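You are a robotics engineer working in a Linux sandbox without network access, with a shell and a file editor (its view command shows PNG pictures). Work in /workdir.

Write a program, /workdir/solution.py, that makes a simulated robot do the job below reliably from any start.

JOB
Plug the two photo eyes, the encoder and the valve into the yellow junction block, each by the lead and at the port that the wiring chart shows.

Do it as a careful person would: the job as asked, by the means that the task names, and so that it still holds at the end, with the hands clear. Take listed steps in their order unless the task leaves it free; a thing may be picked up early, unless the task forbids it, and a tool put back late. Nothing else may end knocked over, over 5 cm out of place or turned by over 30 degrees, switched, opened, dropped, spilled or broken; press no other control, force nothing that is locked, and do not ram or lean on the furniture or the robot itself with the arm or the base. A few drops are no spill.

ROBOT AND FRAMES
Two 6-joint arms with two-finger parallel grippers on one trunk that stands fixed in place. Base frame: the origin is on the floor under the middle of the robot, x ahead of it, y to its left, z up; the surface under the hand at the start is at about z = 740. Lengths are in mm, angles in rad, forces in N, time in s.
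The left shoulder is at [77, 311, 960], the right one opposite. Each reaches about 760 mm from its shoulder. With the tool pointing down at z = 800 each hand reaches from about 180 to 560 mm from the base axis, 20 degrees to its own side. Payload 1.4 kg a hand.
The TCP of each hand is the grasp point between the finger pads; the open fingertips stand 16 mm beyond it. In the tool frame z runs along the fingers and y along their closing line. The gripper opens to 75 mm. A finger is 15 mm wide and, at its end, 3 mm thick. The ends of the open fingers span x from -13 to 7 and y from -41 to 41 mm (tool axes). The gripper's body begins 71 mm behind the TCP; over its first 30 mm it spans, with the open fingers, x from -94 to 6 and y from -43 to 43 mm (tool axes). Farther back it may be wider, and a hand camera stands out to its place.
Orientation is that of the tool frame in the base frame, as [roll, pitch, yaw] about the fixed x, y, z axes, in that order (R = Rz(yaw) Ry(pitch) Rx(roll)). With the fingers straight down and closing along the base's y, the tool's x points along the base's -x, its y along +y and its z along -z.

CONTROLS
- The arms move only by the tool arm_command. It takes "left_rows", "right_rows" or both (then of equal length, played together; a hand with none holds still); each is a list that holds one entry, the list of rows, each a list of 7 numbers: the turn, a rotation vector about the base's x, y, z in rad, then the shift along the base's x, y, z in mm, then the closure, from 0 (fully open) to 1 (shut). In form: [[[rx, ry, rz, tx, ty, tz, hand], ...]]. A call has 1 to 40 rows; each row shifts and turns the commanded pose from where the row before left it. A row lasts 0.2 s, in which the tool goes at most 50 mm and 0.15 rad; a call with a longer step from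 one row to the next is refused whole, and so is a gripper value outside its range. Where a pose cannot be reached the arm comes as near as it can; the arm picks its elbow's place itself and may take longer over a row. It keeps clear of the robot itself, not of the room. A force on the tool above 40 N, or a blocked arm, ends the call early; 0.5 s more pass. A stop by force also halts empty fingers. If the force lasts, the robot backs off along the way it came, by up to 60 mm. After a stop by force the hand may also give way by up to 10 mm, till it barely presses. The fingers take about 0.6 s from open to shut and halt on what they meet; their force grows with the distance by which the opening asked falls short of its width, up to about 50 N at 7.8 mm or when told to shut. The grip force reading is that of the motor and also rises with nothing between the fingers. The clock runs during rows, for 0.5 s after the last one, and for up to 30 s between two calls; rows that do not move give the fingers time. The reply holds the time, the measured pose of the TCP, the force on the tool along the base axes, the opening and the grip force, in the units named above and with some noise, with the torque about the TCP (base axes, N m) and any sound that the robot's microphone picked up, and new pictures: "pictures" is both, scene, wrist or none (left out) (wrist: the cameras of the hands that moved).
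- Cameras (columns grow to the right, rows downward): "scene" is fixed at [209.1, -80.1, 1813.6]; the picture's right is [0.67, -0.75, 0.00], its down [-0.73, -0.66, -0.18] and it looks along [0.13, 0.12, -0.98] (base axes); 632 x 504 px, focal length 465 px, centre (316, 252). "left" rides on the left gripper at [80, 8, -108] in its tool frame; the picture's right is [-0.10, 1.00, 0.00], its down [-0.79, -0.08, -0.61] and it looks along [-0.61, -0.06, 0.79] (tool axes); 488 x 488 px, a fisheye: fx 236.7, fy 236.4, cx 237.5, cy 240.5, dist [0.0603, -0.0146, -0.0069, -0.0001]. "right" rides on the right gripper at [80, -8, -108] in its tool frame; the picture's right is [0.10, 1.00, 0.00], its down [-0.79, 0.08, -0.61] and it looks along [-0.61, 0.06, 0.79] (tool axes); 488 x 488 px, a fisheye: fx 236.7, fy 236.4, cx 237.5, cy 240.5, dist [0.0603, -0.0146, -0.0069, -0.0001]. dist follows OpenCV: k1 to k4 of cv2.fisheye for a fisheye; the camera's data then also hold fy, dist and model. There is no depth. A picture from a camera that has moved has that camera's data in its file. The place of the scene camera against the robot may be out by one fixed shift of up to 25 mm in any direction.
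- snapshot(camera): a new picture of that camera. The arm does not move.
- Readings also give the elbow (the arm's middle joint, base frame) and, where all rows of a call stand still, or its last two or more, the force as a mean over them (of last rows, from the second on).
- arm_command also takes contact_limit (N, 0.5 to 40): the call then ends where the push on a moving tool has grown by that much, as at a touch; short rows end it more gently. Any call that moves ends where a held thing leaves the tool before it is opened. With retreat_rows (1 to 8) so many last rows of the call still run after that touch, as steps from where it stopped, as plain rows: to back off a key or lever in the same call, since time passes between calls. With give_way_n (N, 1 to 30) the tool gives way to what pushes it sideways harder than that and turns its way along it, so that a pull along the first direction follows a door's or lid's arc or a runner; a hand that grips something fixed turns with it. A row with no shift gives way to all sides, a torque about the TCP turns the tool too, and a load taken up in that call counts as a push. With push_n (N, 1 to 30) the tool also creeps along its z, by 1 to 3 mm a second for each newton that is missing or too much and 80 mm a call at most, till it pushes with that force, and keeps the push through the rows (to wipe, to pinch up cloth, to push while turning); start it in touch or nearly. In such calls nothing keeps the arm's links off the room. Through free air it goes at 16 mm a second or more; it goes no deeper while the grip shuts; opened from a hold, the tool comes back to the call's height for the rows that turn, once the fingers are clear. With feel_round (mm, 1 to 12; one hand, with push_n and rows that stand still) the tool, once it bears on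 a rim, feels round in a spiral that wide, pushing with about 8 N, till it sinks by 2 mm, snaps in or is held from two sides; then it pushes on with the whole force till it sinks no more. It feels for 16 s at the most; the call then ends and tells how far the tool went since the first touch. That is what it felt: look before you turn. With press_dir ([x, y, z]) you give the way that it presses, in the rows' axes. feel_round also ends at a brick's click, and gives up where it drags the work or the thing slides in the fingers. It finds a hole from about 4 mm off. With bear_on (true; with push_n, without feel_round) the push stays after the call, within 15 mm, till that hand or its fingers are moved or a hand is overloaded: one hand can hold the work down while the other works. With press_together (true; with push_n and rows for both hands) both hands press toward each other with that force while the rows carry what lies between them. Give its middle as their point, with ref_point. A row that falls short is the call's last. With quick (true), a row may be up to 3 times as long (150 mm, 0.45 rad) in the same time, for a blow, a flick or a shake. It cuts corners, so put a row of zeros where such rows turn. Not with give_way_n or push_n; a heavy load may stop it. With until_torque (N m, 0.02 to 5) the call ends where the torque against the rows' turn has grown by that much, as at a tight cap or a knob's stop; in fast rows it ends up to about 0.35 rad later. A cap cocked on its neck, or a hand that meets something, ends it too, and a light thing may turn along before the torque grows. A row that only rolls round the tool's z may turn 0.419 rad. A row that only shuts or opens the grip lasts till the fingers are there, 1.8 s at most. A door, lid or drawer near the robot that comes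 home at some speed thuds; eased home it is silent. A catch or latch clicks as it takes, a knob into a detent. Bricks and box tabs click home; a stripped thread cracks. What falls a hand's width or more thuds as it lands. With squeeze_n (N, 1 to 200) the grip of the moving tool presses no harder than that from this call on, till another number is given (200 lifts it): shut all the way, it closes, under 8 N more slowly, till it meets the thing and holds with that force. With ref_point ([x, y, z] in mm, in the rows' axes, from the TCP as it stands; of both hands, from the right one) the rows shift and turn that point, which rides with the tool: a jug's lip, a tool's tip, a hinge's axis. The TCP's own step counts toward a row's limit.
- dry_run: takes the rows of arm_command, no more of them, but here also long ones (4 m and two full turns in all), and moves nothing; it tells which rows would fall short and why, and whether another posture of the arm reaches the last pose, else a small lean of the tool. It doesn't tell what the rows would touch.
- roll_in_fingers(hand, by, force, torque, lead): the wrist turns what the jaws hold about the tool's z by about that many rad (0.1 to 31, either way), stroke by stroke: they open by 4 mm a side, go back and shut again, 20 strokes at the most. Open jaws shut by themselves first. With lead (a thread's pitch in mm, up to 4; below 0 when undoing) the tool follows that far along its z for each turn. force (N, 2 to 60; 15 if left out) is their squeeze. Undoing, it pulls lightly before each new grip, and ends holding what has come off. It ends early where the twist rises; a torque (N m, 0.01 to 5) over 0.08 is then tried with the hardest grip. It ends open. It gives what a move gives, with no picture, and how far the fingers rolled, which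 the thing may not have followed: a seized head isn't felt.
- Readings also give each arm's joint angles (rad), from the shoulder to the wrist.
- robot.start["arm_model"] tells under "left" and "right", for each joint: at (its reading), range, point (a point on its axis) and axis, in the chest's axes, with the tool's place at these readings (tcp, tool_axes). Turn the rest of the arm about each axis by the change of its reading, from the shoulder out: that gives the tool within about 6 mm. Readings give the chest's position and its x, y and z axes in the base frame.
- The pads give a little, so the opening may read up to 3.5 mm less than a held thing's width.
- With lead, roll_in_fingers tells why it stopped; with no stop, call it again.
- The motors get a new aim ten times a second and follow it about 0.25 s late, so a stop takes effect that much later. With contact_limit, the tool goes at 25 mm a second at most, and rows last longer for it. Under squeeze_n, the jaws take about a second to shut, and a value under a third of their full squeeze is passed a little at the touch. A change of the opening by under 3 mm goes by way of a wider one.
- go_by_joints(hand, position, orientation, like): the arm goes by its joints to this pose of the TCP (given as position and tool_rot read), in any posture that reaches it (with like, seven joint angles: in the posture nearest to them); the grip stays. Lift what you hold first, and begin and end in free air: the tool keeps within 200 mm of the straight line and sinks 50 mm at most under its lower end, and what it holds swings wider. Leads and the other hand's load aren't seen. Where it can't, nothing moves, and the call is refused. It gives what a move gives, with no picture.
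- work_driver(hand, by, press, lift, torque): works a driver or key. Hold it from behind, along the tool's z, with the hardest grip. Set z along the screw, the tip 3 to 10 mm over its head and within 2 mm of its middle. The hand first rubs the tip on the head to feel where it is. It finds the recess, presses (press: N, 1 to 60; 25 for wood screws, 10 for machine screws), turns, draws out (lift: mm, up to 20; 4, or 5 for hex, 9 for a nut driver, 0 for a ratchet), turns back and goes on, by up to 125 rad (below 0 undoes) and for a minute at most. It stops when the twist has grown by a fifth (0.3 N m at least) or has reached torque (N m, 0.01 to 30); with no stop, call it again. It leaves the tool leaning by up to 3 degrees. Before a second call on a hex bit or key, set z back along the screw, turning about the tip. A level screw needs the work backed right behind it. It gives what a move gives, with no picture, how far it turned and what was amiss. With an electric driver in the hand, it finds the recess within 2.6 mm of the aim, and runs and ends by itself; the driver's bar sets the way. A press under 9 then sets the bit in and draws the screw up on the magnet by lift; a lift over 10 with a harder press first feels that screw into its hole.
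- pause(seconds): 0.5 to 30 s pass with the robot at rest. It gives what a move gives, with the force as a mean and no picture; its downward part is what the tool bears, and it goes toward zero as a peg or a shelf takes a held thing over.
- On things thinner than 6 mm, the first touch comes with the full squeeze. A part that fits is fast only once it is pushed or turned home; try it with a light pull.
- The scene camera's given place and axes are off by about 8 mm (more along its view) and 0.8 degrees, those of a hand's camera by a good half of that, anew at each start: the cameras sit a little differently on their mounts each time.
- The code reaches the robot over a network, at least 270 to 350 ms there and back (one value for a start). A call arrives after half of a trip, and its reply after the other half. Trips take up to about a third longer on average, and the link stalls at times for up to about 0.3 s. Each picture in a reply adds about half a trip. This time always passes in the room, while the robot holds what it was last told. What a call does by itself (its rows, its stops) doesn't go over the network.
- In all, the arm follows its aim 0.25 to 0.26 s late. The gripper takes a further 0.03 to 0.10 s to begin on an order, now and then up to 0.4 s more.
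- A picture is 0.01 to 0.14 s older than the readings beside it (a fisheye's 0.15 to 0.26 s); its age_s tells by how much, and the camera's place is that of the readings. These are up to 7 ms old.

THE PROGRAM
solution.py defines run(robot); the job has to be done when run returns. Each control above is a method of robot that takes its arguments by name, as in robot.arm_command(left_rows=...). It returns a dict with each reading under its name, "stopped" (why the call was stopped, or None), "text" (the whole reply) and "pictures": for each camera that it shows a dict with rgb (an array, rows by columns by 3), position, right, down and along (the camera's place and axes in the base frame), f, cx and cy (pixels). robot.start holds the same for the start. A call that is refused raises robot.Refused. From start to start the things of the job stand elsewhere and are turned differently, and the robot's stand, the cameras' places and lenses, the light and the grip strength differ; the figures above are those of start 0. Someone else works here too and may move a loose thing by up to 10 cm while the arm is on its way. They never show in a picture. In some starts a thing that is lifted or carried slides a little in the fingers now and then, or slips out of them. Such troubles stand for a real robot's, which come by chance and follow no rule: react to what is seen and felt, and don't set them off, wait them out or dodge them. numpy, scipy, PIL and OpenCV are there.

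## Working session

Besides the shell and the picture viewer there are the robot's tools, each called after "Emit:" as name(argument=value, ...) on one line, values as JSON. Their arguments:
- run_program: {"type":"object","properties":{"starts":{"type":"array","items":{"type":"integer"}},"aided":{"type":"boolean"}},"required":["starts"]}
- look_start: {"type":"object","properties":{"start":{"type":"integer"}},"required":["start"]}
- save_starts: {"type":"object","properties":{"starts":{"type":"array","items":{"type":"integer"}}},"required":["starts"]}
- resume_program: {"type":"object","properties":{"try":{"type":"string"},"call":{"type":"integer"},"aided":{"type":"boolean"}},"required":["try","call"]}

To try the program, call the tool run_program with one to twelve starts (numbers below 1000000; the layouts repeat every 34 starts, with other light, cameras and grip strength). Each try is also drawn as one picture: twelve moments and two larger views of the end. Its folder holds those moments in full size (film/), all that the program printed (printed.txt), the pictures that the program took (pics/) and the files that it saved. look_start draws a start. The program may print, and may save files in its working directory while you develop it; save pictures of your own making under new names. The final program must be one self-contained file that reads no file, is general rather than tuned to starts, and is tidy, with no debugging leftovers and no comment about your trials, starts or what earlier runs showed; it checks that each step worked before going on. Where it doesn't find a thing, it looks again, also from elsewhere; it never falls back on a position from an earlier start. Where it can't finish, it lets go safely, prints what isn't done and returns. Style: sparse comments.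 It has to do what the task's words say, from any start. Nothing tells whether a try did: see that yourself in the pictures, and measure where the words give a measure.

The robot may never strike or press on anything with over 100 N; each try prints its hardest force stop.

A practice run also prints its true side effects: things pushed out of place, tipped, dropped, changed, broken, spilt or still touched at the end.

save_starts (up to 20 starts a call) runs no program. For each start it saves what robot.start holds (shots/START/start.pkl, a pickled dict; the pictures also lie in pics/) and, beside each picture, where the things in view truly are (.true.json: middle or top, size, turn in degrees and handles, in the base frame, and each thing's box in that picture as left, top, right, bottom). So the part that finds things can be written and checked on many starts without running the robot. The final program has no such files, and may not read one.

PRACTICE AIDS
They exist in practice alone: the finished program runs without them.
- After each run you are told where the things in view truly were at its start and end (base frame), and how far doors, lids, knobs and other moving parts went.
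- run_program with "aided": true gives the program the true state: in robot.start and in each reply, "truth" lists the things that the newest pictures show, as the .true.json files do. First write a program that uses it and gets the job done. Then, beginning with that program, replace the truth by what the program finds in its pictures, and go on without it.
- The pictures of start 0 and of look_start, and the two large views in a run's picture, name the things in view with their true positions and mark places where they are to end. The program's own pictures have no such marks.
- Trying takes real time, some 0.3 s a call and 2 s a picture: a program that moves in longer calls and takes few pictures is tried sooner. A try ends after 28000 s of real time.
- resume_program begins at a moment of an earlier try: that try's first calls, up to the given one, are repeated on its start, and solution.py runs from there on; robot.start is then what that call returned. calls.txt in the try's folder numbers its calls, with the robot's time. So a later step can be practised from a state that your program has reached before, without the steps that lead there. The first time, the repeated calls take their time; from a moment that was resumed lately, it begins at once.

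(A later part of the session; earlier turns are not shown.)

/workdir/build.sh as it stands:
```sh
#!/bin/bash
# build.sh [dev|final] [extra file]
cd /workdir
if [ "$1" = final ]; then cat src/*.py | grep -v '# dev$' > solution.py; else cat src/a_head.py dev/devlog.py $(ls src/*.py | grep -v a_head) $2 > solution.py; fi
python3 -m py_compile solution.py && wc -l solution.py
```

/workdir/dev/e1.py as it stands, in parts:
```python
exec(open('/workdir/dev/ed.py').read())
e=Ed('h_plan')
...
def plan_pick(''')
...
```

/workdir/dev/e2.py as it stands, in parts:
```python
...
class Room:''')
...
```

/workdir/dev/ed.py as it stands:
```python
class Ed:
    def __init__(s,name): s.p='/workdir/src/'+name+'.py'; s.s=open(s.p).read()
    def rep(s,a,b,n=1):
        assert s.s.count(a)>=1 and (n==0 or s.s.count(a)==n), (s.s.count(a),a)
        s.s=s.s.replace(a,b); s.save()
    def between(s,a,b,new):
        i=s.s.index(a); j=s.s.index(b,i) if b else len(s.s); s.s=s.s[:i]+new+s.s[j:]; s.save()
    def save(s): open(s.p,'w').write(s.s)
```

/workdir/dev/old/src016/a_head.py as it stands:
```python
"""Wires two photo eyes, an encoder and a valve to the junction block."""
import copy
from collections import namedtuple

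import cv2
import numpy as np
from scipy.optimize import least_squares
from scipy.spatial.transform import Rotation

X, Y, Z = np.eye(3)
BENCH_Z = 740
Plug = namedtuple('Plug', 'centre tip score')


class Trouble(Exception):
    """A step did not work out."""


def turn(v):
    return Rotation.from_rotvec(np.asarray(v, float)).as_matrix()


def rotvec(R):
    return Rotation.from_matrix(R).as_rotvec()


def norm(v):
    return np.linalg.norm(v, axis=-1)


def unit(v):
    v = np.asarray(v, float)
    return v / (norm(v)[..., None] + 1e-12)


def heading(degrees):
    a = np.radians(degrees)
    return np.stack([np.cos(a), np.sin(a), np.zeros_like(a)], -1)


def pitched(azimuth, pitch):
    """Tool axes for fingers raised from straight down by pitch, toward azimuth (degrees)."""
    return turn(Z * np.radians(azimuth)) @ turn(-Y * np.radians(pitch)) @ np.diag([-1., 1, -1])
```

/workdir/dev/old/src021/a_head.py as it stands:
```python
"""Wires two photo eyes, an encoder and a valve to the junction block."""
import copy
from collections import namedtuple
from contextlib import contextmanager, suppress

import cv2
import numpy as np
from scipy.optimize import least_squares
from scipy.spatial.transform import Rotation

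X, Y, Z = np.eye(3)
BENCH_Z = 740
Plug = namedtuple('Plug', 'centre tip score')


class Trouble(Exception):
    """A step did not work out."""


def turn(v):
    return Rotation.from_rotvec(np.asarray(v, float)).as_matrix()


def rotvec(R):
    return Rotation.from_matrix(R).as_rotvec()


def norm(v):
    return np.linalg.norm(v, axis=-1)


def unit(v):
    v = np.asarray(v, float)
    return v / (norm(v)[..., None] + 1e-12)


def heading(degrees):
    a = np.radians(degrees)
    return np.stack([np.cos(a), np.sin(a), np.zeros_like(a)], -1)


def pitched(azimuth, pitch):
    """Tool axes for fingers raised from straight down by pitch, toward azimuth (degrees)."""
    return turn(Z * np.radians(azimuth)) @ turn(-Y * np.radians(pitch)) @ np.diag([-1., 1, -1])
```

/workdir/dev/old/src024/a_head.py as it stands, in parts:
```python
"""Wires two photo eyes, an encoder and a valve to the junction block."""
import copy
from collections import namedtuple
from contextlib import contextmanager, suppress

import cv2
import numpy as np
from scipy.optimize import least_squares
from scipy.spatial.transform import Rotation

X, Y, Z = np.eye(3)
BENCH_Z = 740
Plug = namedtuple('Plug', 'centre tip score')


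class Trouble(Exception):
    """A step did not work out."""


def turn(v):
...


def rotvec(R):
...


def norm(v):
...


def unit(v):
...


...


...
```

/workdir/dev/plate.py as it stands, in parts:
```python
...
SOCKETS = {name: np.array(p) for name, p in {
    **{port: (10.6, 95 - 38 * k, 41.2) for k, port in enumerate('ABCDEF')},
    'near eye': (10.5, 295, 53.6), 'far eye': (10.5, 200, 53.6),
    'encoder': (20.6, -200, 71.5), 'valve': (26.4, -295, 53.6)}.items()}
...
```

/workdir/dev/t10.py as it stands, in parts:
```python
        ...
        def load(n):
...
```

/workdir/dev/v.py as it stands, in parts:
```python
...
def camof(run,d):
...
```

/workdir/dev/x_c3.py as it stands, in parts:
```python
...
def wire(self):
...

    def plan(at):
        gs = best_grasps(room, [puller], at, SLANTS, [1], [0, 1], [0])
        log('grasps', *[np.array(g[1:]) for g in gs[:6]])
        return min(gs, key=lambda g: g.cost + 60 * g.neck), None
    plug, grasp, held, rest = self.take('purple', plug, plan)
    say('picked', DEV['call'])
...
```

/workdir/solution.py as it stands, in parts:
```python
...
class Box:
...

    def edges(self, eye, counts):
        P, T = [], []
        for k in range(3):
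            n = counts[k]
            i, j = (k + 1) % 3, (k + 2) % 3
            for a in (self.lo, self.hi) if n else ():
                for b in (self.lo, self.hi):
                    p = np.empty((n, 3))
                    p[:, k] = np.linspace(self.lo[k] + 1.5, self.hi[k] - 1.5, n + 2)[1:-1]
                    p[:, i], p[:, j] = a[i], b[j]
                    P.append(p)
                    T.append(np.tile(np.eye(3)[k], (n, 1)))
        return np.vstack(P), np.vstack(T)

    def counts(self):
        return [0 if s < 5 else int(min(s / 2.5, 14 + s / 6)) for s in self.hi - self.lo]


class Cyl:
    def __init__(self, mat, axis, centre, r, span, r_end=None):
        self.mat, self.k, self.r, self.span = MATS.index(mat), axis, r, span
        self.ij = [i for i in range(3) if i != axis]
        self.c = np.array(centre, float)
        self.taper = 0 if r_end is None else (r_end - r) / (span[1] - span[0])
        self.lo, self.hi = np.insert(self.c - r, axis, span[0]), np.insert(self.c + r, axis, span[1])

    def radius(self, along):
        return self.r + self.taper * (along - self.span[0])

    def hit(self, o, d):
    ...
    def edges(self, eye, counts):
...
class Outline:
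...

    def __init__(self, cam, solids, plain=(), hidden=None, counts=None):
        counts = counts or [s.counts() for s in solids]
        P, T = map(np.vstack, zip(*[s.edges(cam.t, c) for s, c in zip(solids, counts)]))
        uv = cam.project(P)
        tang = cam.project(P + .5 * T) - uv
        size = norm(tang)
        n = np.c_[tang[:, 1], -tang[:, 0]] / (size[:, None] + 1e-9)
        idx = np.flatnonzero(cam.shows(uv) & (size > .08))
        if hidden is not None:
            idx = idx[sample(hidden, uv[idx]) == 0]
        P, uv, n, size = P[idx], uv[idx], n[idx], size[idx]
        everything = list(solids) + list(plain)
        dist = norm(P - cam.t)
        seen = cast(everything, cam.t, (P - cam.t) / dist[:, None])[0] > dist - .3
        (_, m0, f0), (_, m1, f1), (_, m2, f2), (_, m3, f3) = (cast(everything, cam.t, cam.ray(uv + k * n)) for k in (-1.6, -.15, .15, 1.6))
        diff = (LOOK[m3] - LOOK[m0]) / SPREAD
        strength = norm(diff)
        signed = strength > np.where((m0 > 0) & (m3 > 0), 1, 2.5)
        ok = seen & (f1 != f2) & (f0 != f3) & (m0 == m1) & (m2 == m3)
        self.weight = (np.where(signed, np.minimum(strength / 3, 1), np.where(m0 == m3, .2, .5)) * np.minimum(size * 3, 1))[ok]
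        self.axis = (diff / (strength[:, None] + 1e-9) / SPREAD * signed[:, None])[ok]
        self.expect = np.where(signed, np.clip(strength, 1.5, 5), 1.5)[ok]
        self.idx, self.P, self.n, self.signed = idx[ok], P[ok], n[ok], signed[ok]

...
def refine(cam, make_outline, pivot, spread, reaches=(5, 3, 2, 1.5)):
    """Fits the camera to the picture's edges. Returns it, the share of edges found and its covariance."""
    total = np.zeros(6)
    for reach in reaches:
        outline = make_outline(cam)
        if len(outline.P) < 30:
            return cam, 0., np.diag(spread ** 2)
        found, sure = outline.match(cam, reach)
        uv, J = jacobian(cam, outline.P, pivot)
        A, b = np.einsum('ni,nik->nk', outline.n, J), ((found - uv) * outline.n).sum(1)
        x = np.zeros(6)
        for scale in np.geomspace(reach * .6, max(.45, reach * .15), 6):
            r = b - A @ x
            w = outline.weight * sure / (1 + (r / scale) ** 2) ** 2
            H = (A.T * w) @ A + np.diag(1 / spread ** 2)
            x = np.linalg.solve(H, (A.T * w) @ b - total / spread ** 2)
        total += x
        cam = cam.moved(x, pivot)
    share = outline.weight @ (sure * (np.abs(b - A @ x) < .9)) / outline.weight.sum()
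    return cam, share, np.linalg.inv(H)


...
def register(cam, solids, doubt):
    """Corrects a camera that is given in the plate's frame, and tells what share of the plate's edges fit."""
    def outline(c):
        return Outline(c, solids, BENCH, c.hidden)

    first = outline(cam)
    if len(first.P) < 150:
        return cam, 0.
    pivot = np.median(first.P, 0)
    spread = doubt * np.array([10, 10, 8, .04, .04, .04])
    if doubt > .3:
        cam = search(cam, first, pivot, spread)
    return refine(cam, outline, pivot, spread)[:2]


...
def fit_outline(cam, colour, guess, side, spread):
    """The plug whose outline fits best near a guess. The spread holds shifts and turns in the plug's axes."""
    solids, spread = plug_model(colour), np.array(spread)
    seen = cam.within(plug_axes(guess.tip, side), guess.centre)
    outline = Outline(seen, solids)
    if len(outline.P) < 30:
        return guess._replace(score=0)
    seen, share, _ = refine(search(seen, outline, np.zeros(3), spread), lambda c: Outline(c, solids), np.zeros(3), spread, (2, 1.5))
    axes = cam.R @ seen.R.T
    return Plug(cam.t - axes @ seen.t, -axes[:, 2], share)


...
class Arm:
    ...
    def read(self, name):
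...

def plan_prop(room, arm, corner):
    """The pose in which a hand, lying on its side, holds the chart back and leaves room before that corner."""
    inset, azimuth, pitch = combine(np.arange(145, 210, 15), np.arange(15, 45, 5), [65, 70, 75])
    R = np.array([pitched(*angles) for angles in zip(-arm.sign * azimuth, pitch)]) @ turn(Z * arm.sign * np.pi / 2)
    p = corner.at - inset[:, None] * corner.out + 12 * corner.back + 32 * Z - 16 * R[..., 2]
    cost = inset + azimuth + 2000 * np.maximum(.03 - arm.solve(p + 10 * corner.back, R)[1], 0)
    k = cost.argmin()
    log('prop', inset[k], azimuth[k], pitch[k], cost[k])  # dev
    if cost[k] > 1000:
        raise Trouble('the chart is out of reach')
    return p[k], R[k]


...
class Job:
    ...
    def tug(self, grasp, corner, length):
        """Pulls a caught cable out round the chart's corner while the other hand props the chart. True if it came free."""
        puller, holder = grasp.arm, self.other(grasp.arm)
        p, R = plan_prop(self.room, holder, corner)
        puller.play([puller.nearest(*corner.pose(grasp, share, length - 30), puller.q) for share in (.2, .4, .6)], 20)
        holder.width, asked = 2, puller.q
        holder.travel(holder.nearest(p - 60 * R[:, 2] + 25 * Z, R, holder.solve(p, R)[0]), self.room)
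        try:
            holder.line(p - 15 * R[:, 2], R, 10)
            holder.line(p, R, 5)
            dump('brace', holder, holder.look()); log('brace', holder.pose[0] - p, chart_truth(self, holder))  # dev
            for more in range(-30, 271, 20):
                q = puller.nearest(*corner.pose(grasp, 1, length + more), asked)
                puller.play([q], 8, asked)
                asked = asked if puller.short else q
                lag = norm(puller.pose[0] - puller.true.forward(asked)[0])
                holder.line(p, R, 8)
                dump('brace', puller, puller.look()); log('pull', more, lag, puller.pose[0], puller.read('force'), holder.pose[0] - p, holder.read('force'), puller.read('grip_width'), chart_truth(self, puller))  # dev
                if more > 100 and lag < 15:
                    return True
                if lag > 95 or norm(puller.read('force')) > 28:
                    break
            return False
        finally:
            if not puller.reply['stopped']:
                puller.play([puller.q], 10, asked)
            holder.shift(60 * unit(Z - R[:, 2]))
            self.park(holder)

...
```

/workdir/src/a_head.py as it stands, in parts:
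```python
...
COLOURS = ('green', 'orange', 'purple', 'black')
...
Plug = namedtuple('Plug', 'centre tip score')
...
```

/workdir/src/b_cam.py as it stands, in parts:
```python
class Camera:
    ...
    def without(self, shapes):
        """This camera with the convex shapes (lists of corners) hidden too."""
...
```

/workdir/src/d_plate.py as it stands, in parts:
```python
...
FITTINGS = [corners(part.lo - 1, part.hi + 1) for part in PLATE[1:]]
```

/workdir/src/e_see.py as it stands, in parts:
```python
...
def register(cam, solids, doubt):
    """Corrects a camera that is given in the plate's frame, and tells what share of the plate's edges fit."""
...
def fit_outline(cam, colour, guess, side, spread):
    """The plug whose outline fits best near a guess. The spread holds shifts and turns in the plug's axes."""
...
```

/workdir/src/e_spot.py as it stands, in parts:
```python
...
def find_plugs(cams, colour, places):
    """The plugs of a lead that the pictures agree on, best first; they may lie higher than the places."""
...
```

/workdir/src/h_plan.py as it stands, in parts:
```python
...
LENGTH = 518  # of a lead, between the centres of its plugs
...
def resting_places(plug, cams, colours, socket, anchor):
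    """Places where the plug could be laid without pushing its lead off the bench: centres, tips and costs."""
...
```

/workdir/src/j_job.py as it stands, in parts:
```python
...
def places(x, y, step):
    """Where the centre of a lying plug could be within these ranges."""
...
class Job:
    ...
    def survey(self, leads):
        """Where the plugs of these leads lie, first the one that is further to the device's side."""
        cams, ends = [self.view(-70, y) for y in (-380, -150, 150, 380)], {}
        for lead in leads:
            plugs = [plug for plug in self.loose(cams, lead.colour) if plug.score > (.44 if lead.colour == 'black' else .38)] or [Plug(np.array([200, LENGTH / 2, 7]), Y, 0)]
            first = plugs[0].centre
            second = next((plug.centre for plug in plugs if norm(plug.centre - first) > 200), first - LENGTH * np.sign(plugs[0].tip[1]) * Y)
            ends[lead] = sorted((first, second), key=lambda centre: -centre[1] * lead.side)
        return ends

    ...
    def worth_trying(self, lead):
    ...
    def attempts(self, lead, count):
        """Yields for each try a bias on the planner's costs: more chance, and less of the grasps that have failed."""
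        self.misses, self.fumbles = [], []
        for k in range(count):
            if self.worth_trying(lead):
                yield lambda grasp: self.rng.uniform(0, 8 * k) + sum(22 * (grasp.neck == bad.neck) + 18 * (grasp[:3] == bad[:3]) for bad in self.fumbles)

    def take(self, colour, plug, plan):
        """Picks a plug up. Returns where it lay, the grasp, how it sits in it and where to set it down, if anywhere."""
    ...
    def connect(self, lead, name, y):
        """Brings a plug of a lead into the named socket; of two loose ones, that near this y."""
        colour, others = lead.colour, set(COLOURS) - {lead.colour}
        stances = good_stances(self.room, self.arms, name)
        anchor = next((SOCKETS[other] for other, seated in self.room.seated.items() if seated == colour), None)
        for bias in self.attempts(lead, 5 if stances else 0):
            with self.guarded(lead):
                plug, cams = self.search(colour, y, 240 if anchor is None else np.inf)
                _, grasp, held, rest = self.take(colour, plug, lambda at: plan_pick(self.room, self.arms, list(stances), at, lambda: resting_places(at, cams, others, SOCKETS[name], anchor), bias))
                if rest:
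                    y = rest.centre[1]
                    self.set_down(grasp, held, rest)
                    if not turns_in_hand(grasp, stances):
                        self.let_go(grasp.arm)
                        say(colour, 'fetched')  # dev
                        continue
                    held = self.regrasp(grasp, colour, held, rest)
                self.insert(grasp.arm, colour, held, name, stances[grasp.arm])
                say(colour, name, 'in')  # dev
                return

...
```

```bash
cd /workdir && ./build.sh final && grep -nE '\b(log|dump|say|DEV|truths?|viewer|count_call)\b' solution.py | grep -v 'np.log' ; grep -n '#' solution.py | cut -c1-170; python - <<'EOF'
import ast,builtins,collections
src=open('/workdir/solution.py').read(); t=ast.parse(src)
loads=collections.Counter(n.id for n in ast.walk(t) if isinstance(n,ast.Name) and isinstance(n.ctx,ast.Load))
attrs=collections.Counter(n.attr for n in ast.walk(t) if isinstance(n,ast.Attribute) and isinstance(n.ctx,ast.Load))
for n in ast.walk(t):
    if isinstance(n,(ast.FunctionDef,ast.ClassDef)) and not loads[n.name] and not attrs[n.name] and not n.name.startswith('__'): print('unused def',n.name)
    if isinstance(n,ast.Attribute) and isinstance(n.ctx,ast.Store) and not attrs[n.attr]: print('unused attr',n.attr)
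    if isinstance(n,ast.FunctionDef):
        st={m.id for m in ast.walk(n) if isinstance(m,ast.Name) and isinstance(m.ctx,ast.Store)}|{a.arg for a in n.args.args}
        ld={m.id for m in ast.walk(n) if isinstance(m,ast.Name) and isinstance(m.ctx,ast.Load)}
        if st-ld-{'_','self'}: print(n.name,st-ld-{'_','self'})
for n in t.body:
    if isinstance(n,ast.Assign):
        for m in ast.walk(n):
            if isinstance(m,ast.Name) and isinstance(m.ctx,ast.Store) and not loads[m.id]: print('unused const',m.id)
defined={n.id for n in ast.walk(t) if isinstance(n,ast.Name) and isinstance(n.ctx,ast.Store)}|{n.name for n in ast.walk(t) if isinstance(n,(ast.FunctionDef,ast.ClassDef,ast.ExceptHandler))}|{n.arg for n in ast.walk(t) if isinstance(n,ast.arg)}|{(a.asname or a.name) for n in ast.walk(t) if isinstance(n,(ast.Import,ast.ImportFrom)) for a in n.names}
print('undefined',set(loads)-defined-set(dir(builtins)))
print(max(map(len,src.split('\n'))))
EOF
```

```text
1693 solution.py
110:# colour of each material: log brightness, log blue/red, log green/magenta
110:# colour of each material: log brightness, log blue/red, log green/magenta
333:# Plate frame: x across the plate (away from the robot), y along it, z up from the bench; mm.
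373:# Outline of a finger as its camera sees it; tool axes, y counted outward from the inner face.
501:# Patches of a plug and beside it, and which must show more of its colour than which.
595:# Chart frame: x into its face, y to the left, z up the face from its foot; mm.
698:STIFFNESS = np.array([250, 250, 300, 11, 11, 11]) * 1e3  # of the joints, N mm / rad
699:SLOP = np.array([.012, .012, .012, .04, .03, .03])  # usual errors of the joint readings
700:STAND = [((-300, -217, 0), (161, 217, 853))]  # the robot's own, in the base frame
867:PAD = np.array([-2., 0, 9])  # where a held plug's axis crosses the pads
868:SLANT = 63  # degrees between the fingers and a plug that is to go into a socket
870:LENGTH = 518  # of a lead, between the centres of its plugs
871:BENCH_END = 600  # from the plate's middle
872:SEAT = 15  # height of a seated plug's centre over its socket
1141:LANE_START = 100, 38  # where the trailing plug of a lead is laid
1142:LANE_ENDS = (80, 558), (125, 558)  # for the leading plugs of the inner and the outer lead on either side
1143:PATIENCE = 16  # setbacks after which a lead is given up
1144:PUSHES = ((6, 10), (8, 14), (9, 18), (10, 22))  # mm past the socket's rim, N
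plan_prop {'room'}
unused def run
edges {'eye'}
unused attr idx
unused const _
unused const _
undefined set()
196
```

```bash
cd /workdir && python - <<'EOF'
exec(open('dev/ed.py').read())
e=Ed('h_plan'); e.rep("def plan_prop(room, arm, corner)","def plan_prop(arm, corner)")
e=Ed('j_job'); e.rep("plan_prop(self.room, holder, corner)","plan_prop(holder, corner)")
e=Ed('c_model')
e.rep("self.idx, self.P, self.n, self.signed = idx[ok], P[ok]","self.P, self.n, self.signed = P[ok]")
e.rep("""hidden=None, counts=None):
        counts = counts or [s.counts() for s in solids]
        P, T = map(np.vstack, zip(*[s.edges(cam.t, c) for s, c in zip(solids, counts)]))""","""hidden=None):
        P, T = map(np.vstack, zip(*[solid.edges(cam.t) for solid in solids]))""")
e.rep("""    def edges(self, eye, counts):
        P, T = [], []
        for k in range(3):
            n = counts[k]
""","""    def edges(self, _eye):
        P, T = [], []
        for k, size in enumerate(self.hi - self.lo):
            n = 0 if size < 5 else int(min(size / 2.5, 14 + size / 6))
""")
e.rep("""
    def counts(self):
        return [0 if s < 5 else int(min(s / 2.5, 14 + s / 6)) for s in self.hi - self.lo]
""","")
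e.rep("""    def edges(self, eye, counts):
        n, m = counts
""","""    def edges(self, eye):
        length = self.span[1] - self.span[0]
        n, m = int(self.density * (6 + 2 * self.r)), 0 if length < 3 else int(self.density * length / 1.5)
""")
e.rep("""
    def counts(self):
        h = self.span[1] - self.span[0]
        return int(self.density * (6 + 2 * self.r)), 0 if h < 3 else int(self.density * h / 1.5)

    density = 1
""","")
e.rep("class Cyl:\n","class Cyl:\n    density = 1\n\n")
e.rep("Returns it, the share of edges found and its covariance.","Returns it and the share of edges found.")
e.rep("return cam, 0., np.diag(spread ** 2)","return cam, 0.")
e.rep("""    share = outline.weight @ (sure * (np.abs(b - A @ x) < .9)) / outline.weight.sum()
    return cam, share, np.linalg.inv(H)""","""    return cam, outline.weight @ (sure * (np.abs(b - A @ x) < .9)) / outline.weight.sum()""")
e=Ed('e_see')
e.rep("refine(cam, outline, pivot, spread)[:2]","refine(cam, outline, pivot, spread)")
e.rep("seen, share, _ = refine","seen, share = refine")
EOF
./build.sh final; grep -n "counts" solution.py; awk 'length>150 {print FILENAME":"FNR": "$0}' src/*.py | grep -v '# dev$'
```

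```text
1685 solution.py
686:        """Postures that come as near to the poses as the joints allow. Height counts most, the tool's axes least."""
src/h_plan.py:129:     cost += 3 * np.maximum(12 - room.clearance(np.array([p, ready]), R, 24).min(0), 0) + 2 * np.maximum(15 - arm.elbow_room([pressing, high]).min(0), 0)
src/j_job.py:142:             plugs = [plug for plug in self.loose(cams, lead.colour) if plug.score > (.44 if lead.colour == 'black' else .38)] or [Plug(np.array([200, LENGTH / 2, 7]), Y, 0)]
src/j_job.py:367:                 yield lambda grasp: self.rng.uniform(0, 8 * k) + sum(22 * (grasp.neck == bad.neck) + 18 * (grasp[:3] == bad[:3]) for bad in self.fumbles)
src/j_job.py:472:                 _, grasp, held, rest = self.take(colour, plug, lambda at: plan_pick(self.room, self.arms, list(stances), at, lambda: resting_places(at, cams, others, SOCKETS[name], anchor), bias))
src/j_job.py:561:         return [f'the {lead.colour} lead is not plugged into {name}' for lead in self.room.leads for name in (lead.device, lead.port) if name not in self.room.seated]
```

```bash
cd /workdir && python - <<'EOF'
exec(open('dev/ed.py').read())
e=Ed('h_plan')
e.rep("R, 24).min(0), 0) + 2 * np.maximum(15","R, 24).min(0), 0)\n    cost += 2 * np.maximum(15")
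e=Ed('j_job')
e.rep('''first the one that is further to the device's side."""''','''first the one that is further to the device's side.
        A lead that is not seen is reckoned to lie across the middle; a closer search precedes every grasp."""''')
e.rep("""else .38)] or [Plug(np.array([200, LENGTH / 2, 7]), Y, 0)]
""","""else .38)]
            plugs = plugs or [Plug(np.array([200, LENGTH / 2, 7]), Y, 0)]
""")
e.rep("""        self.misses, self.fumbles = [], []
        for k in range(count):
            if self.worth_trying(lead):
                yield lambda grasp: self.rng.uniform(0, 8 * k) + sum(22 * (grasp.neck == bad.neck) + 18 * (grasp[:3] == bad[:3]) for bad in self.fumbles)
""","""        def bias(grasp):
            return self.rng.uniform(0, 8 * k) + sum(22 * (grasp.neck == bad.neck) + 18 * (grasp[:3] == bad[:3]) for bad in self.fumbles)

        self.misses, self.fumbles = [], []
        for k in range(count):
            if self.worth_trying(lead):
                yield bias
""")
e.rep("""                _, grasp, held, rest = self.take(colour, plug, lambda at: plan_pick(self.room, self.arms, list(stances), at, lambda: resting_places(at, cams, others, SOCKETS[name], anchor), bias))
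""","""                _, grasp, held, rest = self.take(colour, plug, plan)
""")
e.rep("""        colour, others = lead.colour, set(COLOURS) - {lead.colour}
""","""        def plan(at):
            return plan_pick(self.room, self.arms, list(stances), at, lambda: resting_places(at, cams, others, SOCKETS[name], anchor), bias)

        colour, others = lead.colour, set(COLOURS) - {lead.colour}
""")
e.rep("""is not plugged into {name}' for lead in self.room.leads for name""","""is not plugged into {name}'
                for lead in self.room.leads for name""")
EOF
./build.sh final && cp -r src dev/old/src039 && OMP_NUM_THREADS=1 python - <<'EOF'
import sys
sys.argv=['x']
exec(open('/workdir/dev/v.py').read())
S=[s for s in pickle.load(open('/workdir/dev/black.pkl','rb')) if s['colour']=='black']
for s in S[:3]+S[18:21]:
    cams=[camof('',d).without(FITTINGS) for d in s['views']]
    print(s['run'],[(p.centre.round(),round(p.score,2)) for p in find_plugs(cams,'black',places((-150,400),(-620,620),3))])
c=camof('',S[0]['views'][1]); print(register(c,Room().solids,.6)[1]); print(fit_outline(c,'black',Plug(SOCKETS['A']+15*Z,-Z,1),Y,(.5,1,4,.06,.02,.001)))
EOF
grep ' reg ' runs/038_start16/log.txt | sed -n 7,9p
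```

```text
1695 solution.py
038_start16 [(array([173., 230.,   6.]), np.float64(0.67)), (array([ 152., -287.,    6.]), np.float64(0.62)), (array([162.,  58.,  -1.]), np.float64(0.42)), (array([-33., 239.,  89.]), np.float64(0.41)), (array([-33., 270.,  91.]), np.float64(0.4)), (array([-16., 121.,  64.]), np.float64(0.4))]
038_start16 [(array([ 151., -286.,    6.]), np.float64(0.59)), (array([171., 226.,   7.]), np.float64(0.57)), (array([155.,  51.,   7.]), np.float64(0.38))]
038_start16 [(array([172., 231.,   7.]), np.float64(0.76)), (array([ 152., -284.,    7.]), np.float64(0.57))]
038_start6 [(array([ 124., -285.,    7.]), np.float64(0.83)), (array([174., 221.,   7.]), np.float64(0.76)), (array([-12., 130.,  56.]), np.float64(0.41))]
038_start6 [(array([ 125., -285.,    6.]), np.float64(0.85)), (array([174., 220.,   7.]), np.float64(0.63))]
038_start6 [(array([174., 222.,   7.]), np.float64(0.87)), (array([ 125., -284.,    7.]), np.float64(0.7))]
0.5812282774451272
Plug(centre=array([10.54, 94.9 , 53.22]), tip=array([-0.,  0., -1.]), score=np.float64(0.14142346454865184))
17 44   reg 0.60 [ 4.07 -1.44 -1.21] [ 0.68 -0.47  0.01]
19 48   reg 0.58 [0.83 0.02 1.16] [0.13 0.28 0.17]
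22 56   reg 0.76 [1.15 0.52 2.96] [-0.02  0.27 -0.22]
```

Emit:
run_program(starts=[1008,1009,1010,1011,1012,1013,1014,1015,1016,1017,1018,1019])

```text
start 1008: the program ran to its end; ended at 1166 s after 572 calls; force stops 0; side effects: none; picture: runs/039_start1008/film.png
truly, at the start (base frame, mm): orange lead middle [726.0, -39.0, 744.0]; orange plug middle [788.0, 212.0, 747.0], turned 165.0 degrees; orange plug middle [680.0, -293.0, 747.0], turned -10.0 degrees; green lead middle [603.0, -5.0, 743.0]; green plug middle [596.0, 254.0, 747.0], turned -179.0 degrees; green plug middle [610.0, -265.0, 747.0], turned -179.0 degrees; purple lead middle [731.0, 79.0, 743.0]; purple plug middle [726.0, 335.0, 747.0], turned -2.0 degrees; purple plug middle [749.0, -178.0, 747.0], turned -2.0 degrees; black lead middle [635.0, 73.0, 743.0]; black plug middle [638.0, 333.0, 747.0], turned 179.0 degrees; black plug middle [632.0, -187.0, 747.0], turned 179.0 degrees
truly, at the end (base frame, mm): orange lead middle [559.0, 171.0, 894.0]; orange plug middle [500.0, 295.0, 808.0], turned 19.0 degrees; orange plug middle [500.0, 19.0, 795.0], turned -163.0 degrees; green lead middle [567.0, 162.0, 905.0]; green plug middle [501.0, 200.0, 807.0], turned 46.0 degrees; green plug middle [500.0, 95.0, 795.0], turned -171.0 degrees; purple lead middle [573.0, -173.0, 911.0]; purple plug middle [500.0, -95.0, 796.0], turned -23.0 degrees; purple plug middle [510.0, -201.0, 826.0], turned 158.0 degrees; black lead middle [547.0, -165.0, 913.0]; black plug middle [500.0, -19.0, 795.0], turned -17.0 degrees; black plug middle [516.0, -295.0, 807.0], turned -166.0 degrees

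start 1009: the program ran to its end; ended at 1247 s after 624 calls; force stops 0; side effects: none; picture: runs/039_start1009/film.png
truly, at the start (base frame, mm): orange lead middle [588.0, 110.0, 743.0]; orange plug middle [557.0, 366.0, 747.0], turned 4.0 degrees; orange plug middle [627.0, -146.0, 747.0], turned 8.0 degrees; green lead middle [540.0, -11.0, 743.0]; green plug middle [533.0, 249.0, 747.0], turned -179.0 degrees; green plug middle [547.0, -270.0, 747.0], turned -179.0 degrees; purple lead middle [724.0, 31.0, 746.0]; purple plug middle [778.0, 281.0, 746.0], turned -6.0 degrees; purple plug middle [668.0, -222.0, 747.0], turned 169.0 degrees; black lead middle [579.0, 30.0, 744.0]; black plug middle [587.0, 288.0, 747.0], turned 180.0 degrees; black plug middle [597.0, -228.0, 746.0], turned 7.0 degrees
truly, at the end (base frame, mm): orange lead middle [506.0, 167.0, 897.0]; orange plug middle [450.0, 295.0, 807.0], turned 26.0 degrees; orange plug middle [450.0, 19.0, 795.0], turned -159.0 degrees; green lead middle [514.0, 166.0, 908.0]; green plug middle [451.0, 200.0, 808.0], turned 66.0 degrees; green plug middle [450.0, 95.0, 795.0], turned 179.0 degrees; purple lead middle [414.0, -109.0, 859.0]; purple plug middle [450.0, -94.0, 796.0], turned -69.0 degrees; purple plug middle [460.0, -200.0, 825.0], turned 54.0 degrees; black lead middle [502.0, -166.0, 910.0]; black plug middle [450.0, -19.0, 795.0], turned -22.0 degrees; black plug middle [466.0, -295.0, 807.0], turned -157.0 degrees

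start 1010: the program ran to its end; ended at 1155 s after 573 calls; force stops 0; side effects: none; picture: runs/039_start1010/film.png
truly, at the start (base frame, mm): orange lead middle [668.0, 86.0, 745.0]; orange plug middle [659.0, 340.0, 746.0], turned 4.0 degrees; orange plug middle [606.0, -156.0, 747.0], turned 159.0 degrees; green lead middle [553.0, 12.0, 743.0]; green plug middle [554.0, 272.0, 747.0], turned 179.0 degrees; green plug middle [553.0, -247.0, 747.0], turned 179.0 degrees; purple lead middle [684.0, -69.0, 743.0]; purple plug middle [682.0, 191.0, 747.0], turned -179.0 degrees; purple plug middle [686.0, -329.0, 747.0], turned 1.0 degrees; black lead middle [610.0, 9.0, 746.0]; black plug middle [587.0, 268.0, 746.0], turned -175.0 degrees; black plug middle [631.0, -251.0, 746.0], turned 5.0 degrees
truly, at the end (base frame, mm): orange lead middle [505.0, 171.0, 898.0]; orange plug middle [450.0, 295.0, 808.0], turned 69.0 degrees; orange plug middle [450.0, 19.0, 795.0], turned 170.0 degrees; green lead middle [509.0, 167.0, 910.0]; green plug middle [450.0, 200.0, 807.0], turned 65.0 degrees; green plug middle [450.0, 95.0, 795.0], turned -180.0 degrees; purple lead middle [512.0, -161.0, 926.0]; purple plug middle [450.0, -95.0, 795.0], turned -18.0 degrees; purple plug middle [460.0, -201.0, 825.0], turned 179.0 degrees; black lead middle [504.0, -164.0, 904.0]; black plug middle [451.0, -19.0, 796.0], turned -172.0 degrees; black plug middle [466.0, -296.0, 807.0], turned -18.0 degrees

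start 1011: the program ran to its end; ended at 1202 s after 588 calls; force stops 0; side effects: none; picture: runs/039_start1011/film.png
truly, at the start (base frame, mm): orange lead middle [588.0, 127.0, 744.0]; orange plug middle [530.0, 378.0, 747.0], turned 9.0 degrees; orange plug middle [630.0, -126.0, 747.0], turned -162.0 degrees; green lead middle [538.0, 4.0, 744.0]; green plug middle [592.0, 248.0, 751.0], turned -27.0 degrees; green plug middle [546.0, -252.0, 747.0], turned 178.0 degrees; purple lead middle [623.0, -69.0, 743.0]; purple plug middle [668.0, 187.0, 747.0], turned 170.0 degrees; purple plug middle [579.0, -325.0, 747.0], turned 169.0 degrees; black lead middle [586.0, 82.0, 743.0]; black plug middle [589.0, 342.0, 747.0], turned -179.0 degrees; black plug middle [582.0, -178.0, 747.0], turned 174.0 degrees
truly, at the end (base frame, mm): orange lead middle [507.0, 171.0, 894.0]; orange plug middle [450.0, 295.0, 808.0], turned 55.0 degrees; orange plug middle [450.0, 19.0, 795.0], turned -166.0 degrees; green lead middle [515.0, 163.0, 907.0]; green plug middle [450.0, 200.0, 807.0], turned 47.0 degrees; green plug middle [450.0, 95.0, 795.0], turned -177.0 degrees; purple lead middle [524.0, -173.0, 910.0]; purple plug middle [450.0, -95.0, 795.0], turned -24.0 degrees; purple plug middle [460.0, -201.0, 825.0], turned -178.0 degrees; black lead middle [517.0, -163.0, 897.0]; black plug middle [450.0, -19.0, 795.0], turned 3.0 degrees; black plug middle [466.0, -295.0, 807.0], turned -164.0 degrees

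start 1012: the program ran to its end; ended at 1298 s after 643 calls; force stops 0; side effects: none; picture: runs/039_start1012/film.png
truly, at the start (base frame, mm): orange lead middle [567.0, 88.0, 743.0]; orange plug middle [567.0, 348.0, 747.0], turned 180.0 degrees; orange plug middle [567.0, -171.0, 747.0], turned 0.0 degrees; green lead middle [537.0, 24.0, 743.0]; green plug middle [544.0, 283.0, 747.0], turned 178.0 degrees; green plug middle [531.0, -236.0, 747.0], turned 178.0 degrees; purple lead middle [701.0, -60.0, 744.0]; purple plug middle [659.0, 196.0, 747.0], turned -171.0 degrees; purple plug middle [743.0, -315.0, 747.0], turned -170.0 degrees; black lead middle [594.0, 13.0, 743.0]; black plug middle [597.0, 273.0, 747.0], turned 178.0 degrees; black plug middle [591.0, -247.0, 747.0], turned 179.0 degrees
truly, at the end (base frame, mm): orange lead middle [505.0, 168.0, 898.0]; orange plug middle [450.0, 295.0, 807.0], turned 27.0 degrees; orange plug middle [450.0, 19.0, 795.0], turned -169.0 degrees; green lead middle [512.0, 164.0, 909.0]; green plug middle [450.0, 200.0, 807.0], turned 49.0 degrees; green plug middle [450.0, 95.0, 795.0], turned -179.0 degrees; purple lead middle [511.0, -200.0, 900.0]; purple plug middle [450.0, -95.0, 797.0], turned -4.0 degrees; purple plug middle [460.0, -200.0, 825.0], turned -112.0 degrees; black lead middle [519.0, -165.0, 894.0]; black plug middle [450.0, -19.0, 795.0], turned -6.0 degrees; black plug middle [466.0, -295.0, 807.0], turned 177.0 degrees

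start 1013: the program ran to its end; ended at 1300 s after 662 calls; force stops 1, the hardest at 40 N; side effects: none; picture: runs/039_start1013/film.png
truly, at the start (base frame, mm): orange lead middle [574.0, 90.0, 743.0]; orange plug middle [530.0, 347.0, 747.0], turned -171.0 degrees; orange plug middle [631.0, -164.0, 747.0], turned 14.0 degrees; green lead middle [547.0, -16.0, 743.0]; green plug middle [535.0, 244.0, 747.0], turned 3.0 degrees; green plug middle [559.0, -275.0, 747.0], turned -177.0 degrees; purple lead middle [647.0, -106.0, 743.0]; purple plug middle [666.0, 153.0, 747.0], turned 175.0 degrees; purple plug middle [628.0, -365.0, 747.0], turned -4.0 degrees; black lead middle [613.0, 72.0, 744.0]; black plug middle [664.0, 326.0, 746.0], turned -12.0 degrees; black plug middle [561.0, -183.0, 747.0], turned 172.0 degrees
truly, at the end (base frame, mm): orange lead middle [522.0, 168.0, 867.0]; orange plug middle [451.0, 295.0, 807.0], turned 21.0 degrees; orange plug middle [450.0, 19.0, 795.0], turned -175.0 degrees; green lead middle [541.0, 165.0, 853.0]; green plug middle [450.0, 200.0, 807.0], turned 32.0 degrees; green plug middle [450.0, 95.0, 795.0], turned -172.0 degrees; purple lead middle [514.0, -161.0, 925.0]; purple plug middle [450.0, -95.0, 795.0], turned -5.0 degrees; purple plug middle [460.0, -201.0, 826.0], turned 158.0 degrees; black lead middle [508.0, -166.0, 903.0]; black plug middle [450.0, -19.0, 795.0], turned 3.0 degrees; black plug middle [465.0, -296.0, 808.0], turned 160.0 degrees
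Setback: the fingers missed the green plug
Setback: the left arm stopped in row 1 (left hand): the force on the tool passed its limit at 40 N

start 1014: the program ran to its end; ended at 1185 s after 582 calls; force stops 0; side effects: none; picture: runs/039_start1014/film.png
truly, at the start (base frame, mm): orange lead middle [528.0, -90.0, 743.0]; orange plug middle [534.0, 169.0, 747.0], turned 178.0 degrees; orange plug middle [521.0, -350.0, 747.0], turned -1.0 degrees; green lead middle [461.0, 37.0, 744.0]; green plug middle [457.0, 296.0, 747.0], turned -177.0 degrees; green plug middle [434.0, -219.0, 747.0], turned 169.0 degrees; purple lead middle [579.0, -176.0, 743.0]; purple plug middle [590.0, 84.0, 747.0], turned 177.0 degrees; purple plug middle [568.0, -435.0, 747.0], turned -2.0 degrees; black lead middle [477.0, -36.0, 744.0]; black plug middle [441.0, 220.0, 747.0], turned -167.0 degrees; black plug middle [473.0, -293.0, 746.0], turned -8.0 degrees
truly, at the end (base frame, mm): orange lead middle [403.0, 120.0, 898.0]; orange plug middle [350.0, 245.0, 807.0], turned 95.0 degrees; orange plug middle [350.0, -31.0, 795.0], turned 137.0 degrees; green lead middle [416.0, 128.0, 895.0]; green plug middle [350.0, 150.0, 807.0], turned 119.0 degrees; green plug middle [350.0, 45.0, 795.0], turned 133.0 degrees; purple lead middle [416.0, -227.0, 918.0]; purple plug middle [350.0, -145.0, 795.0], turned -53.0 degrees; purple plug middle [360.0, -251.0, 826.0], turned 163.0 degrees; black lead middle [411.0, -210.0, 903.0]; black plug middle [350.0, -69.0, 796.0], turned -25.0 degrees; black plug middle [366.0, -345.0, 807.0], turned -127.0 degrees

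start 1015: the program ran to its end; ended at 1144 s after 575 calls; force stops 0; side effects: none; picture: runs/039_start1015/film.png
truly, at the start (base frame, mm): orange lead middle [693.0, -21.0, 745.0]; orange plug middle [693.0, 238.0, 747.0], turned 171.0 degrees; orange plug middle [709.0, -279.0, 746.0], turned -3.0 degrees; green lead middle [593.0, 27.0, 743.0]; green plug middle [587.0, 286.0, 747.0], turned -179.0 degrees; green plug middle [600.0, -233.0, 747.0], turned -179.0 degrees; purple lead middle [705.0, -111.0, 743.0]; purple plug middle [754.0, 142.0, 747.0], turned 170.0 degrees; purple plug middle [646.0, -361.0, 747.0], turned -13.0 degrees; black lead middle [655.0, 37.0, 743.0]; black plug middle [651.0, 297.0, 747.0], turned 179.0 degrees; black plug middle [658.0, -222.0, 747.0], turned -180.0 degrees
truly, at the end (base frame, mm): orange lead middle [555.0, 164.0, 898.0]; orange plug middle [500.0, 295.0, 807.0], turned 23.0 degrees; orange plug middle [500.0, 19.0, 795.0], turned -160.0 degrees; green lead middle [562.0, 161.0, 910.0]; green plug middle [501.0, 200.0, 807.0], turned 48.0 degrees; green plug middle [500.0, 95.0, 795.0], turned -173.0 degrees; purple lead middle [579.0, -180.0, 897.0]; purple plug middle [500.0, -95.0, 797.0], turned -34.0 degrees; purple plug middle [510.0, -201.0, 825.0], turned -178.0 degrees; black lead middle [548.0, -166.0, 912.0]; black plug middle [500.0, -19.0, 795.0], turned -15.0 degrees; black plug middle [516.0, -296.0, 807.0], turned -158.0 degrees

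start 1016: the program ran to its end; ended at 1161 s after 581 calls; force stops 0; side effects: none; picture: runs/039_start1016/film.png
truly, at the start (base frame, mm): orange lead middle [573.0, -4.0, 746.0]; orange plug middle [570.0, 248.0, 746.0], turned -14.0 degrees; orange plug middle [637.0, -253.0, 747.0], turned -168.0 degrees; green lead middle [544.0, -100.0, 743.0]; green plug middle [541.0, 159.0, 747.0], turned 176.0 degrees; green plug middle [553.0, -360.0, 747.0], turned -179.0 degrees; purple lead middle [580.0, -180.0, 743.0]; purple plug middle [611.0, 72.0, 747.0], turned -17.0 degrees; purple plug middle [578.0, -437.0, 747.0], turned -7.0 degrees; black lead middle [641.0, -24.0, 744.0]; black plug middle [638.0, 235.0, 747.0], turned 177.0 degrees; black plug middle [622.0, -279.0, 747.0], turned -9.0 degrees
truly, at the end (base frame, mm): orange lead middle [508.0, 75.0, 890.0]; orange plug middle [450.0, 195.0, 809.0], turned 64.0 degrees; orange plug middle [450.0, -81.0, 795.0], turned 178.0 degrees; green lead middle [519.0, 59.0, 906.0]; green plug middle [451.0, 100.0, 808.0], turned 25.0 degrees; green plug middle [451.0, -5.0, 795.0], turned -165.0 degrees; purple lead middle [515.0, -263.0, 923.0]; purple plug middle [450.0, -195.0, 795.0], turned 3.0 degrees; purple plug middle [460.0, -300.0, 825.0], turned 157.0 degrees; black lead middle [508.0, -263.0, 906.0]; black plug middle [450.0, -119.0, 795.0], turned -3.0 degrees; black plug middle [466.0, -395.0, 807.0], turned -171.0 degrees

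start 1017: the program ran to its end; ended at 1152 s after 576 calls; force stops 0; side effects: none; picture: runs/039_start1017/film.png
truly, at the start (base frame, mm): orange lead middle [657.0, 142.0, 743.0]; orange plug middle [642.0, 400.0, 747.0], turned 2.0 degrees; orange plug middle [673.0, -117.0, 747.0], turned 2.0 degrees; green lead middle [599.0, 16.0, 743.0]; green plug middle [593.0, 275.0, 747.0], turned -180.0 degrees; green plug middle [605.0, -244.0, 747.0], turned -179.0 degrees; purple lead middle [711.0, -34.0, 743.0]; purple plug middle [720.0, 226.0, 747.0], turned 178.0 degrees; purple plug middle [701.0, -293.0, 747.0], turned -2.0 degrees; black lead middle [631.0, 10.0, 743.0]; black plug middle [633.0, 267.0, 747.0], turned -8.0 degrees; black plug middle [645.0, -248.0, 747.0], turned -179.0 degrees
truly, at the end (base frame, mm): orange lead middle [556.0, 217.0, 898.0]; orange plug middle [500.0, 345.0, 807.0], turned 22.0 degrees; orange plug middle [500.0, 69.0, 795.0], turned -162.0 degrees; green lead middle [565.0, 210.0, 910.0]; green plug middle [501.0, 250.0, 807.0], turned 36.0 degrees; green plug middle [500.0, 145.0, 795.0], turned -171.0 degrees; purple lead middle [586.0, -126.0, 885.0]; purple plug middle [500.0, -45.0, 795.0], turned -19.0 degrees; purple plug middle [510.0, -151.0, 825.0], turned -173.0 degrees; black lead middle [548.0, -115.0, 912.0]; black plug middle [500.0, 31.0, 795.0], turned -4.0 degrees; black plug middle [516.0, -245.0, 807.0], turned -157.0 degrees

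start 1018: the program ran to its end; ended at 1185 s after 588 calls; force stops 0; side effects: none; picture: runs/039_start1018/film.png
truly, at the start (base frame, mm): orange lead middle [626.0, 23.0, 743.0]; orange plug middle [623.0, 272.0, 747.0], turned -18.0 degrees; orange plug middle [648.0, -229.0, 747.0], turned -6.0 degrees; green lead middle [540.0, -29.0, 743.0]; green plug middle [548.0, 230.0, 747.0], turned 0.0 degrees; green plug middle [534.0, -289.0, 747.0], turned 178.0 degrees; purple lead middle [604.0, -113.0, 744.0]; purple plug middle [659.0, 139.0, 747.0], turned -11.0 degrees; purple plug middle [552.0, -367.0, 747.0], turned 169.0 degrees; black lead middle [594.0, -49.0, 744.0]; black plug middle [583.0, 202.0, 746.0], turned -16.0 degrees; black plug middle [648.0, -300.0, 747.0], turned -173.0 degrees
truly, at the end (base frame, mm): orange lead middle [508.0, 167.0, 895.0]; orange plug middle [450.0, 295.0, 807.0], turned 23.0 degrees; orange plug middle [450.0, 19.0, 795.0], turned 180.0 degrees; green lead middle [514.0, 168.0, 905.0]; green plug middle [450.0, 200.0, 807.0], turned 69.0 degrees; green plug middle [450.0, 95.0, 796.0], turned 173.0 degrees; purple lead middle [524.0, -151.0, 919.0]; purple plug middle [450.0, -95.0, 795.0], turned -22.0 degrees; purple plug middle [461.0, -201.0, 826.0], turned -158.0 degrees; black lead middle [510.0, -165.0, 903.0]; black plug middle [450.0, -19.0, 795.0], turned -21.0 degrees; black plug middle [466.0, -296.0, 807.0], turned -179.0 degrees

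start 1019: the program ran to its end; ended at 1191 s after 572 calls; force stops 0; side effects: none; picture: runs/039_start1019/film.png
truly, at the start (base frame, mm): orange lead middle [656.0, 181.0, 743.0]; orange plug middle [628.0, 439.0, 747.0], turned -174.0 degrees; orange plug middle [683.0, -78.0, 747.0], turned 6.0 degrees; green lead middle [587.0, 3.0, 743.0]; green plug middle [580.0, 263.0, 747.0], turned -179.0 degrees; green plug middle [595.0, -256.0, 747.0], turned -179.0 degrees; purple lead middle [731.0, 40.0, 743.0]; purple plug middle [743.0, 300.0, 747.0], turned 177.0 degrees; purple plug middle [719.0, -219.0, 747.0], turned -2.0 degrees; black lead middle [620.0, 102.0, 743.0]; black plug middle [627.0, 361.0, 747.0], turned 177.0 degrees; black plug middle [613.0, -158.0, 747.0], turned 178.0 degrees
truly, at the end (base frame, mm): orange lead middle [554.0, 218.0, 899.0]; orange plug middle [500.0, 345.0, 807.0], turned 35.0 degrees; orange plug middle [500.0, 69.0, 795.0], turned -171.0 degrees; green lead middle [561.0, 212.0, 911.0]; green plug middle [500.0, 250.0, 807.0], turned 49.0 degrees; green plug middle [500.0, 145.0, 795.0], turned -178.0 degrees; purple lead middle [585.0, -125.0, 892.0]; purple plug middle [501.0, -45.0, 796.0], turned -42.0 degrees; purple plug middle [510.0, -150.0, 825.0], turned -161.0 degrees; black lead middle [553.0, -115.0, 909.0]; black plug middle [500.0, 31.0, 795.0], turned -5.0 degrees; black plug middle [516.0, -246.0, 807.0], turned -157.0 degrees
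```

View /workdir/runs/039_start1013/film.png

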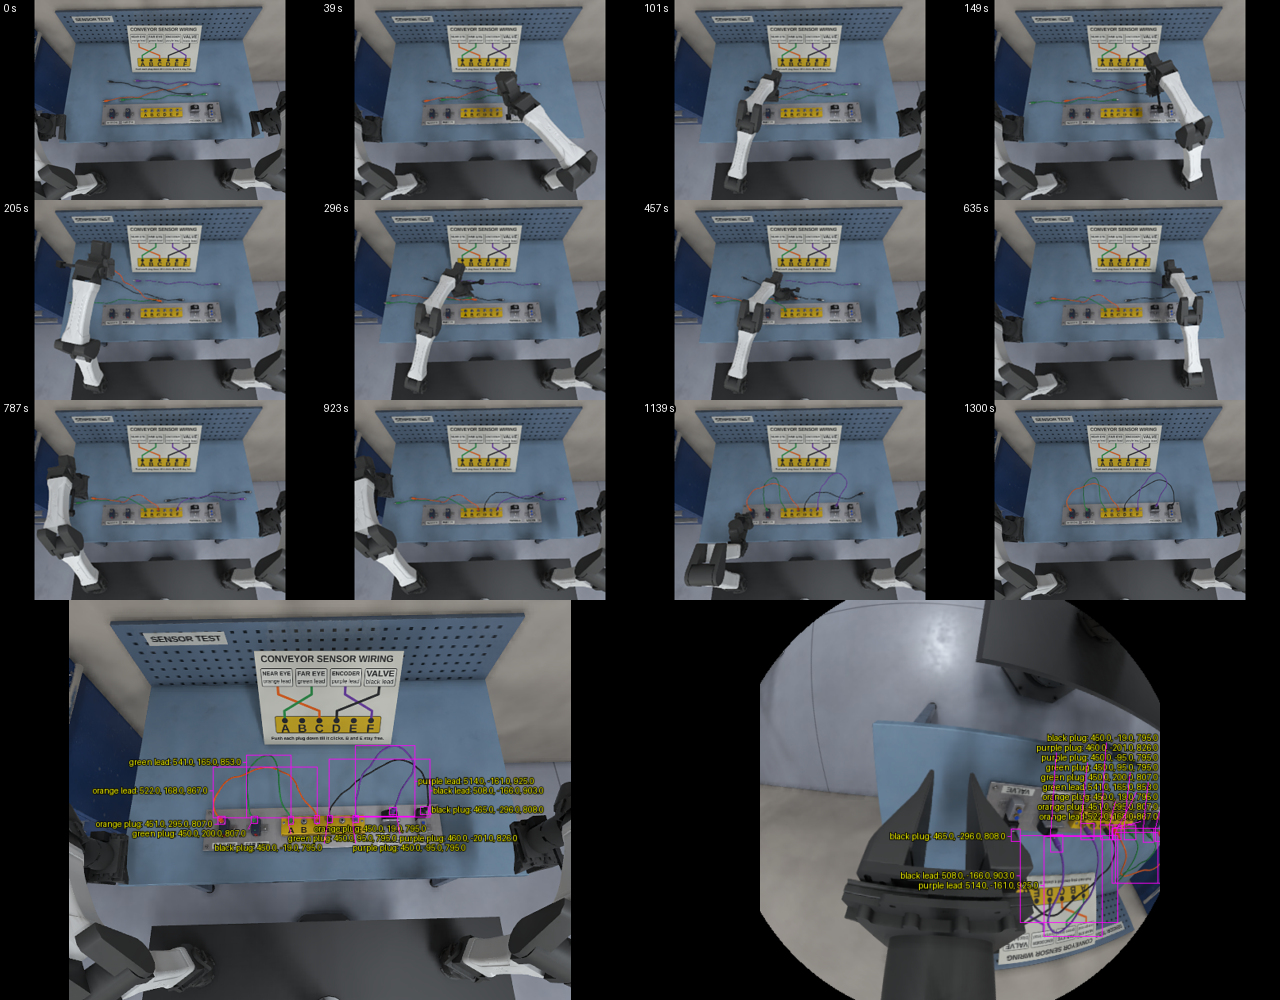

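```bash
cd /workdir; cp solution.py dev/old/final039.py
grep -n -i "stop" runs/039_start1013/calls.txt | cut -c1-250; head -3 runs/039_start1013/calls.txt | cut -c1-250; ls runs/039_start1013/pics | head -8
```

```text
1 2.3 s arm_command
2 3.4 s arm_command
3 7.3 s arm_command
000_left.json
000_left.png
000_right.json
000_right.png
000_scene.json
000_scene.png
002_left.json
002_left.png
```

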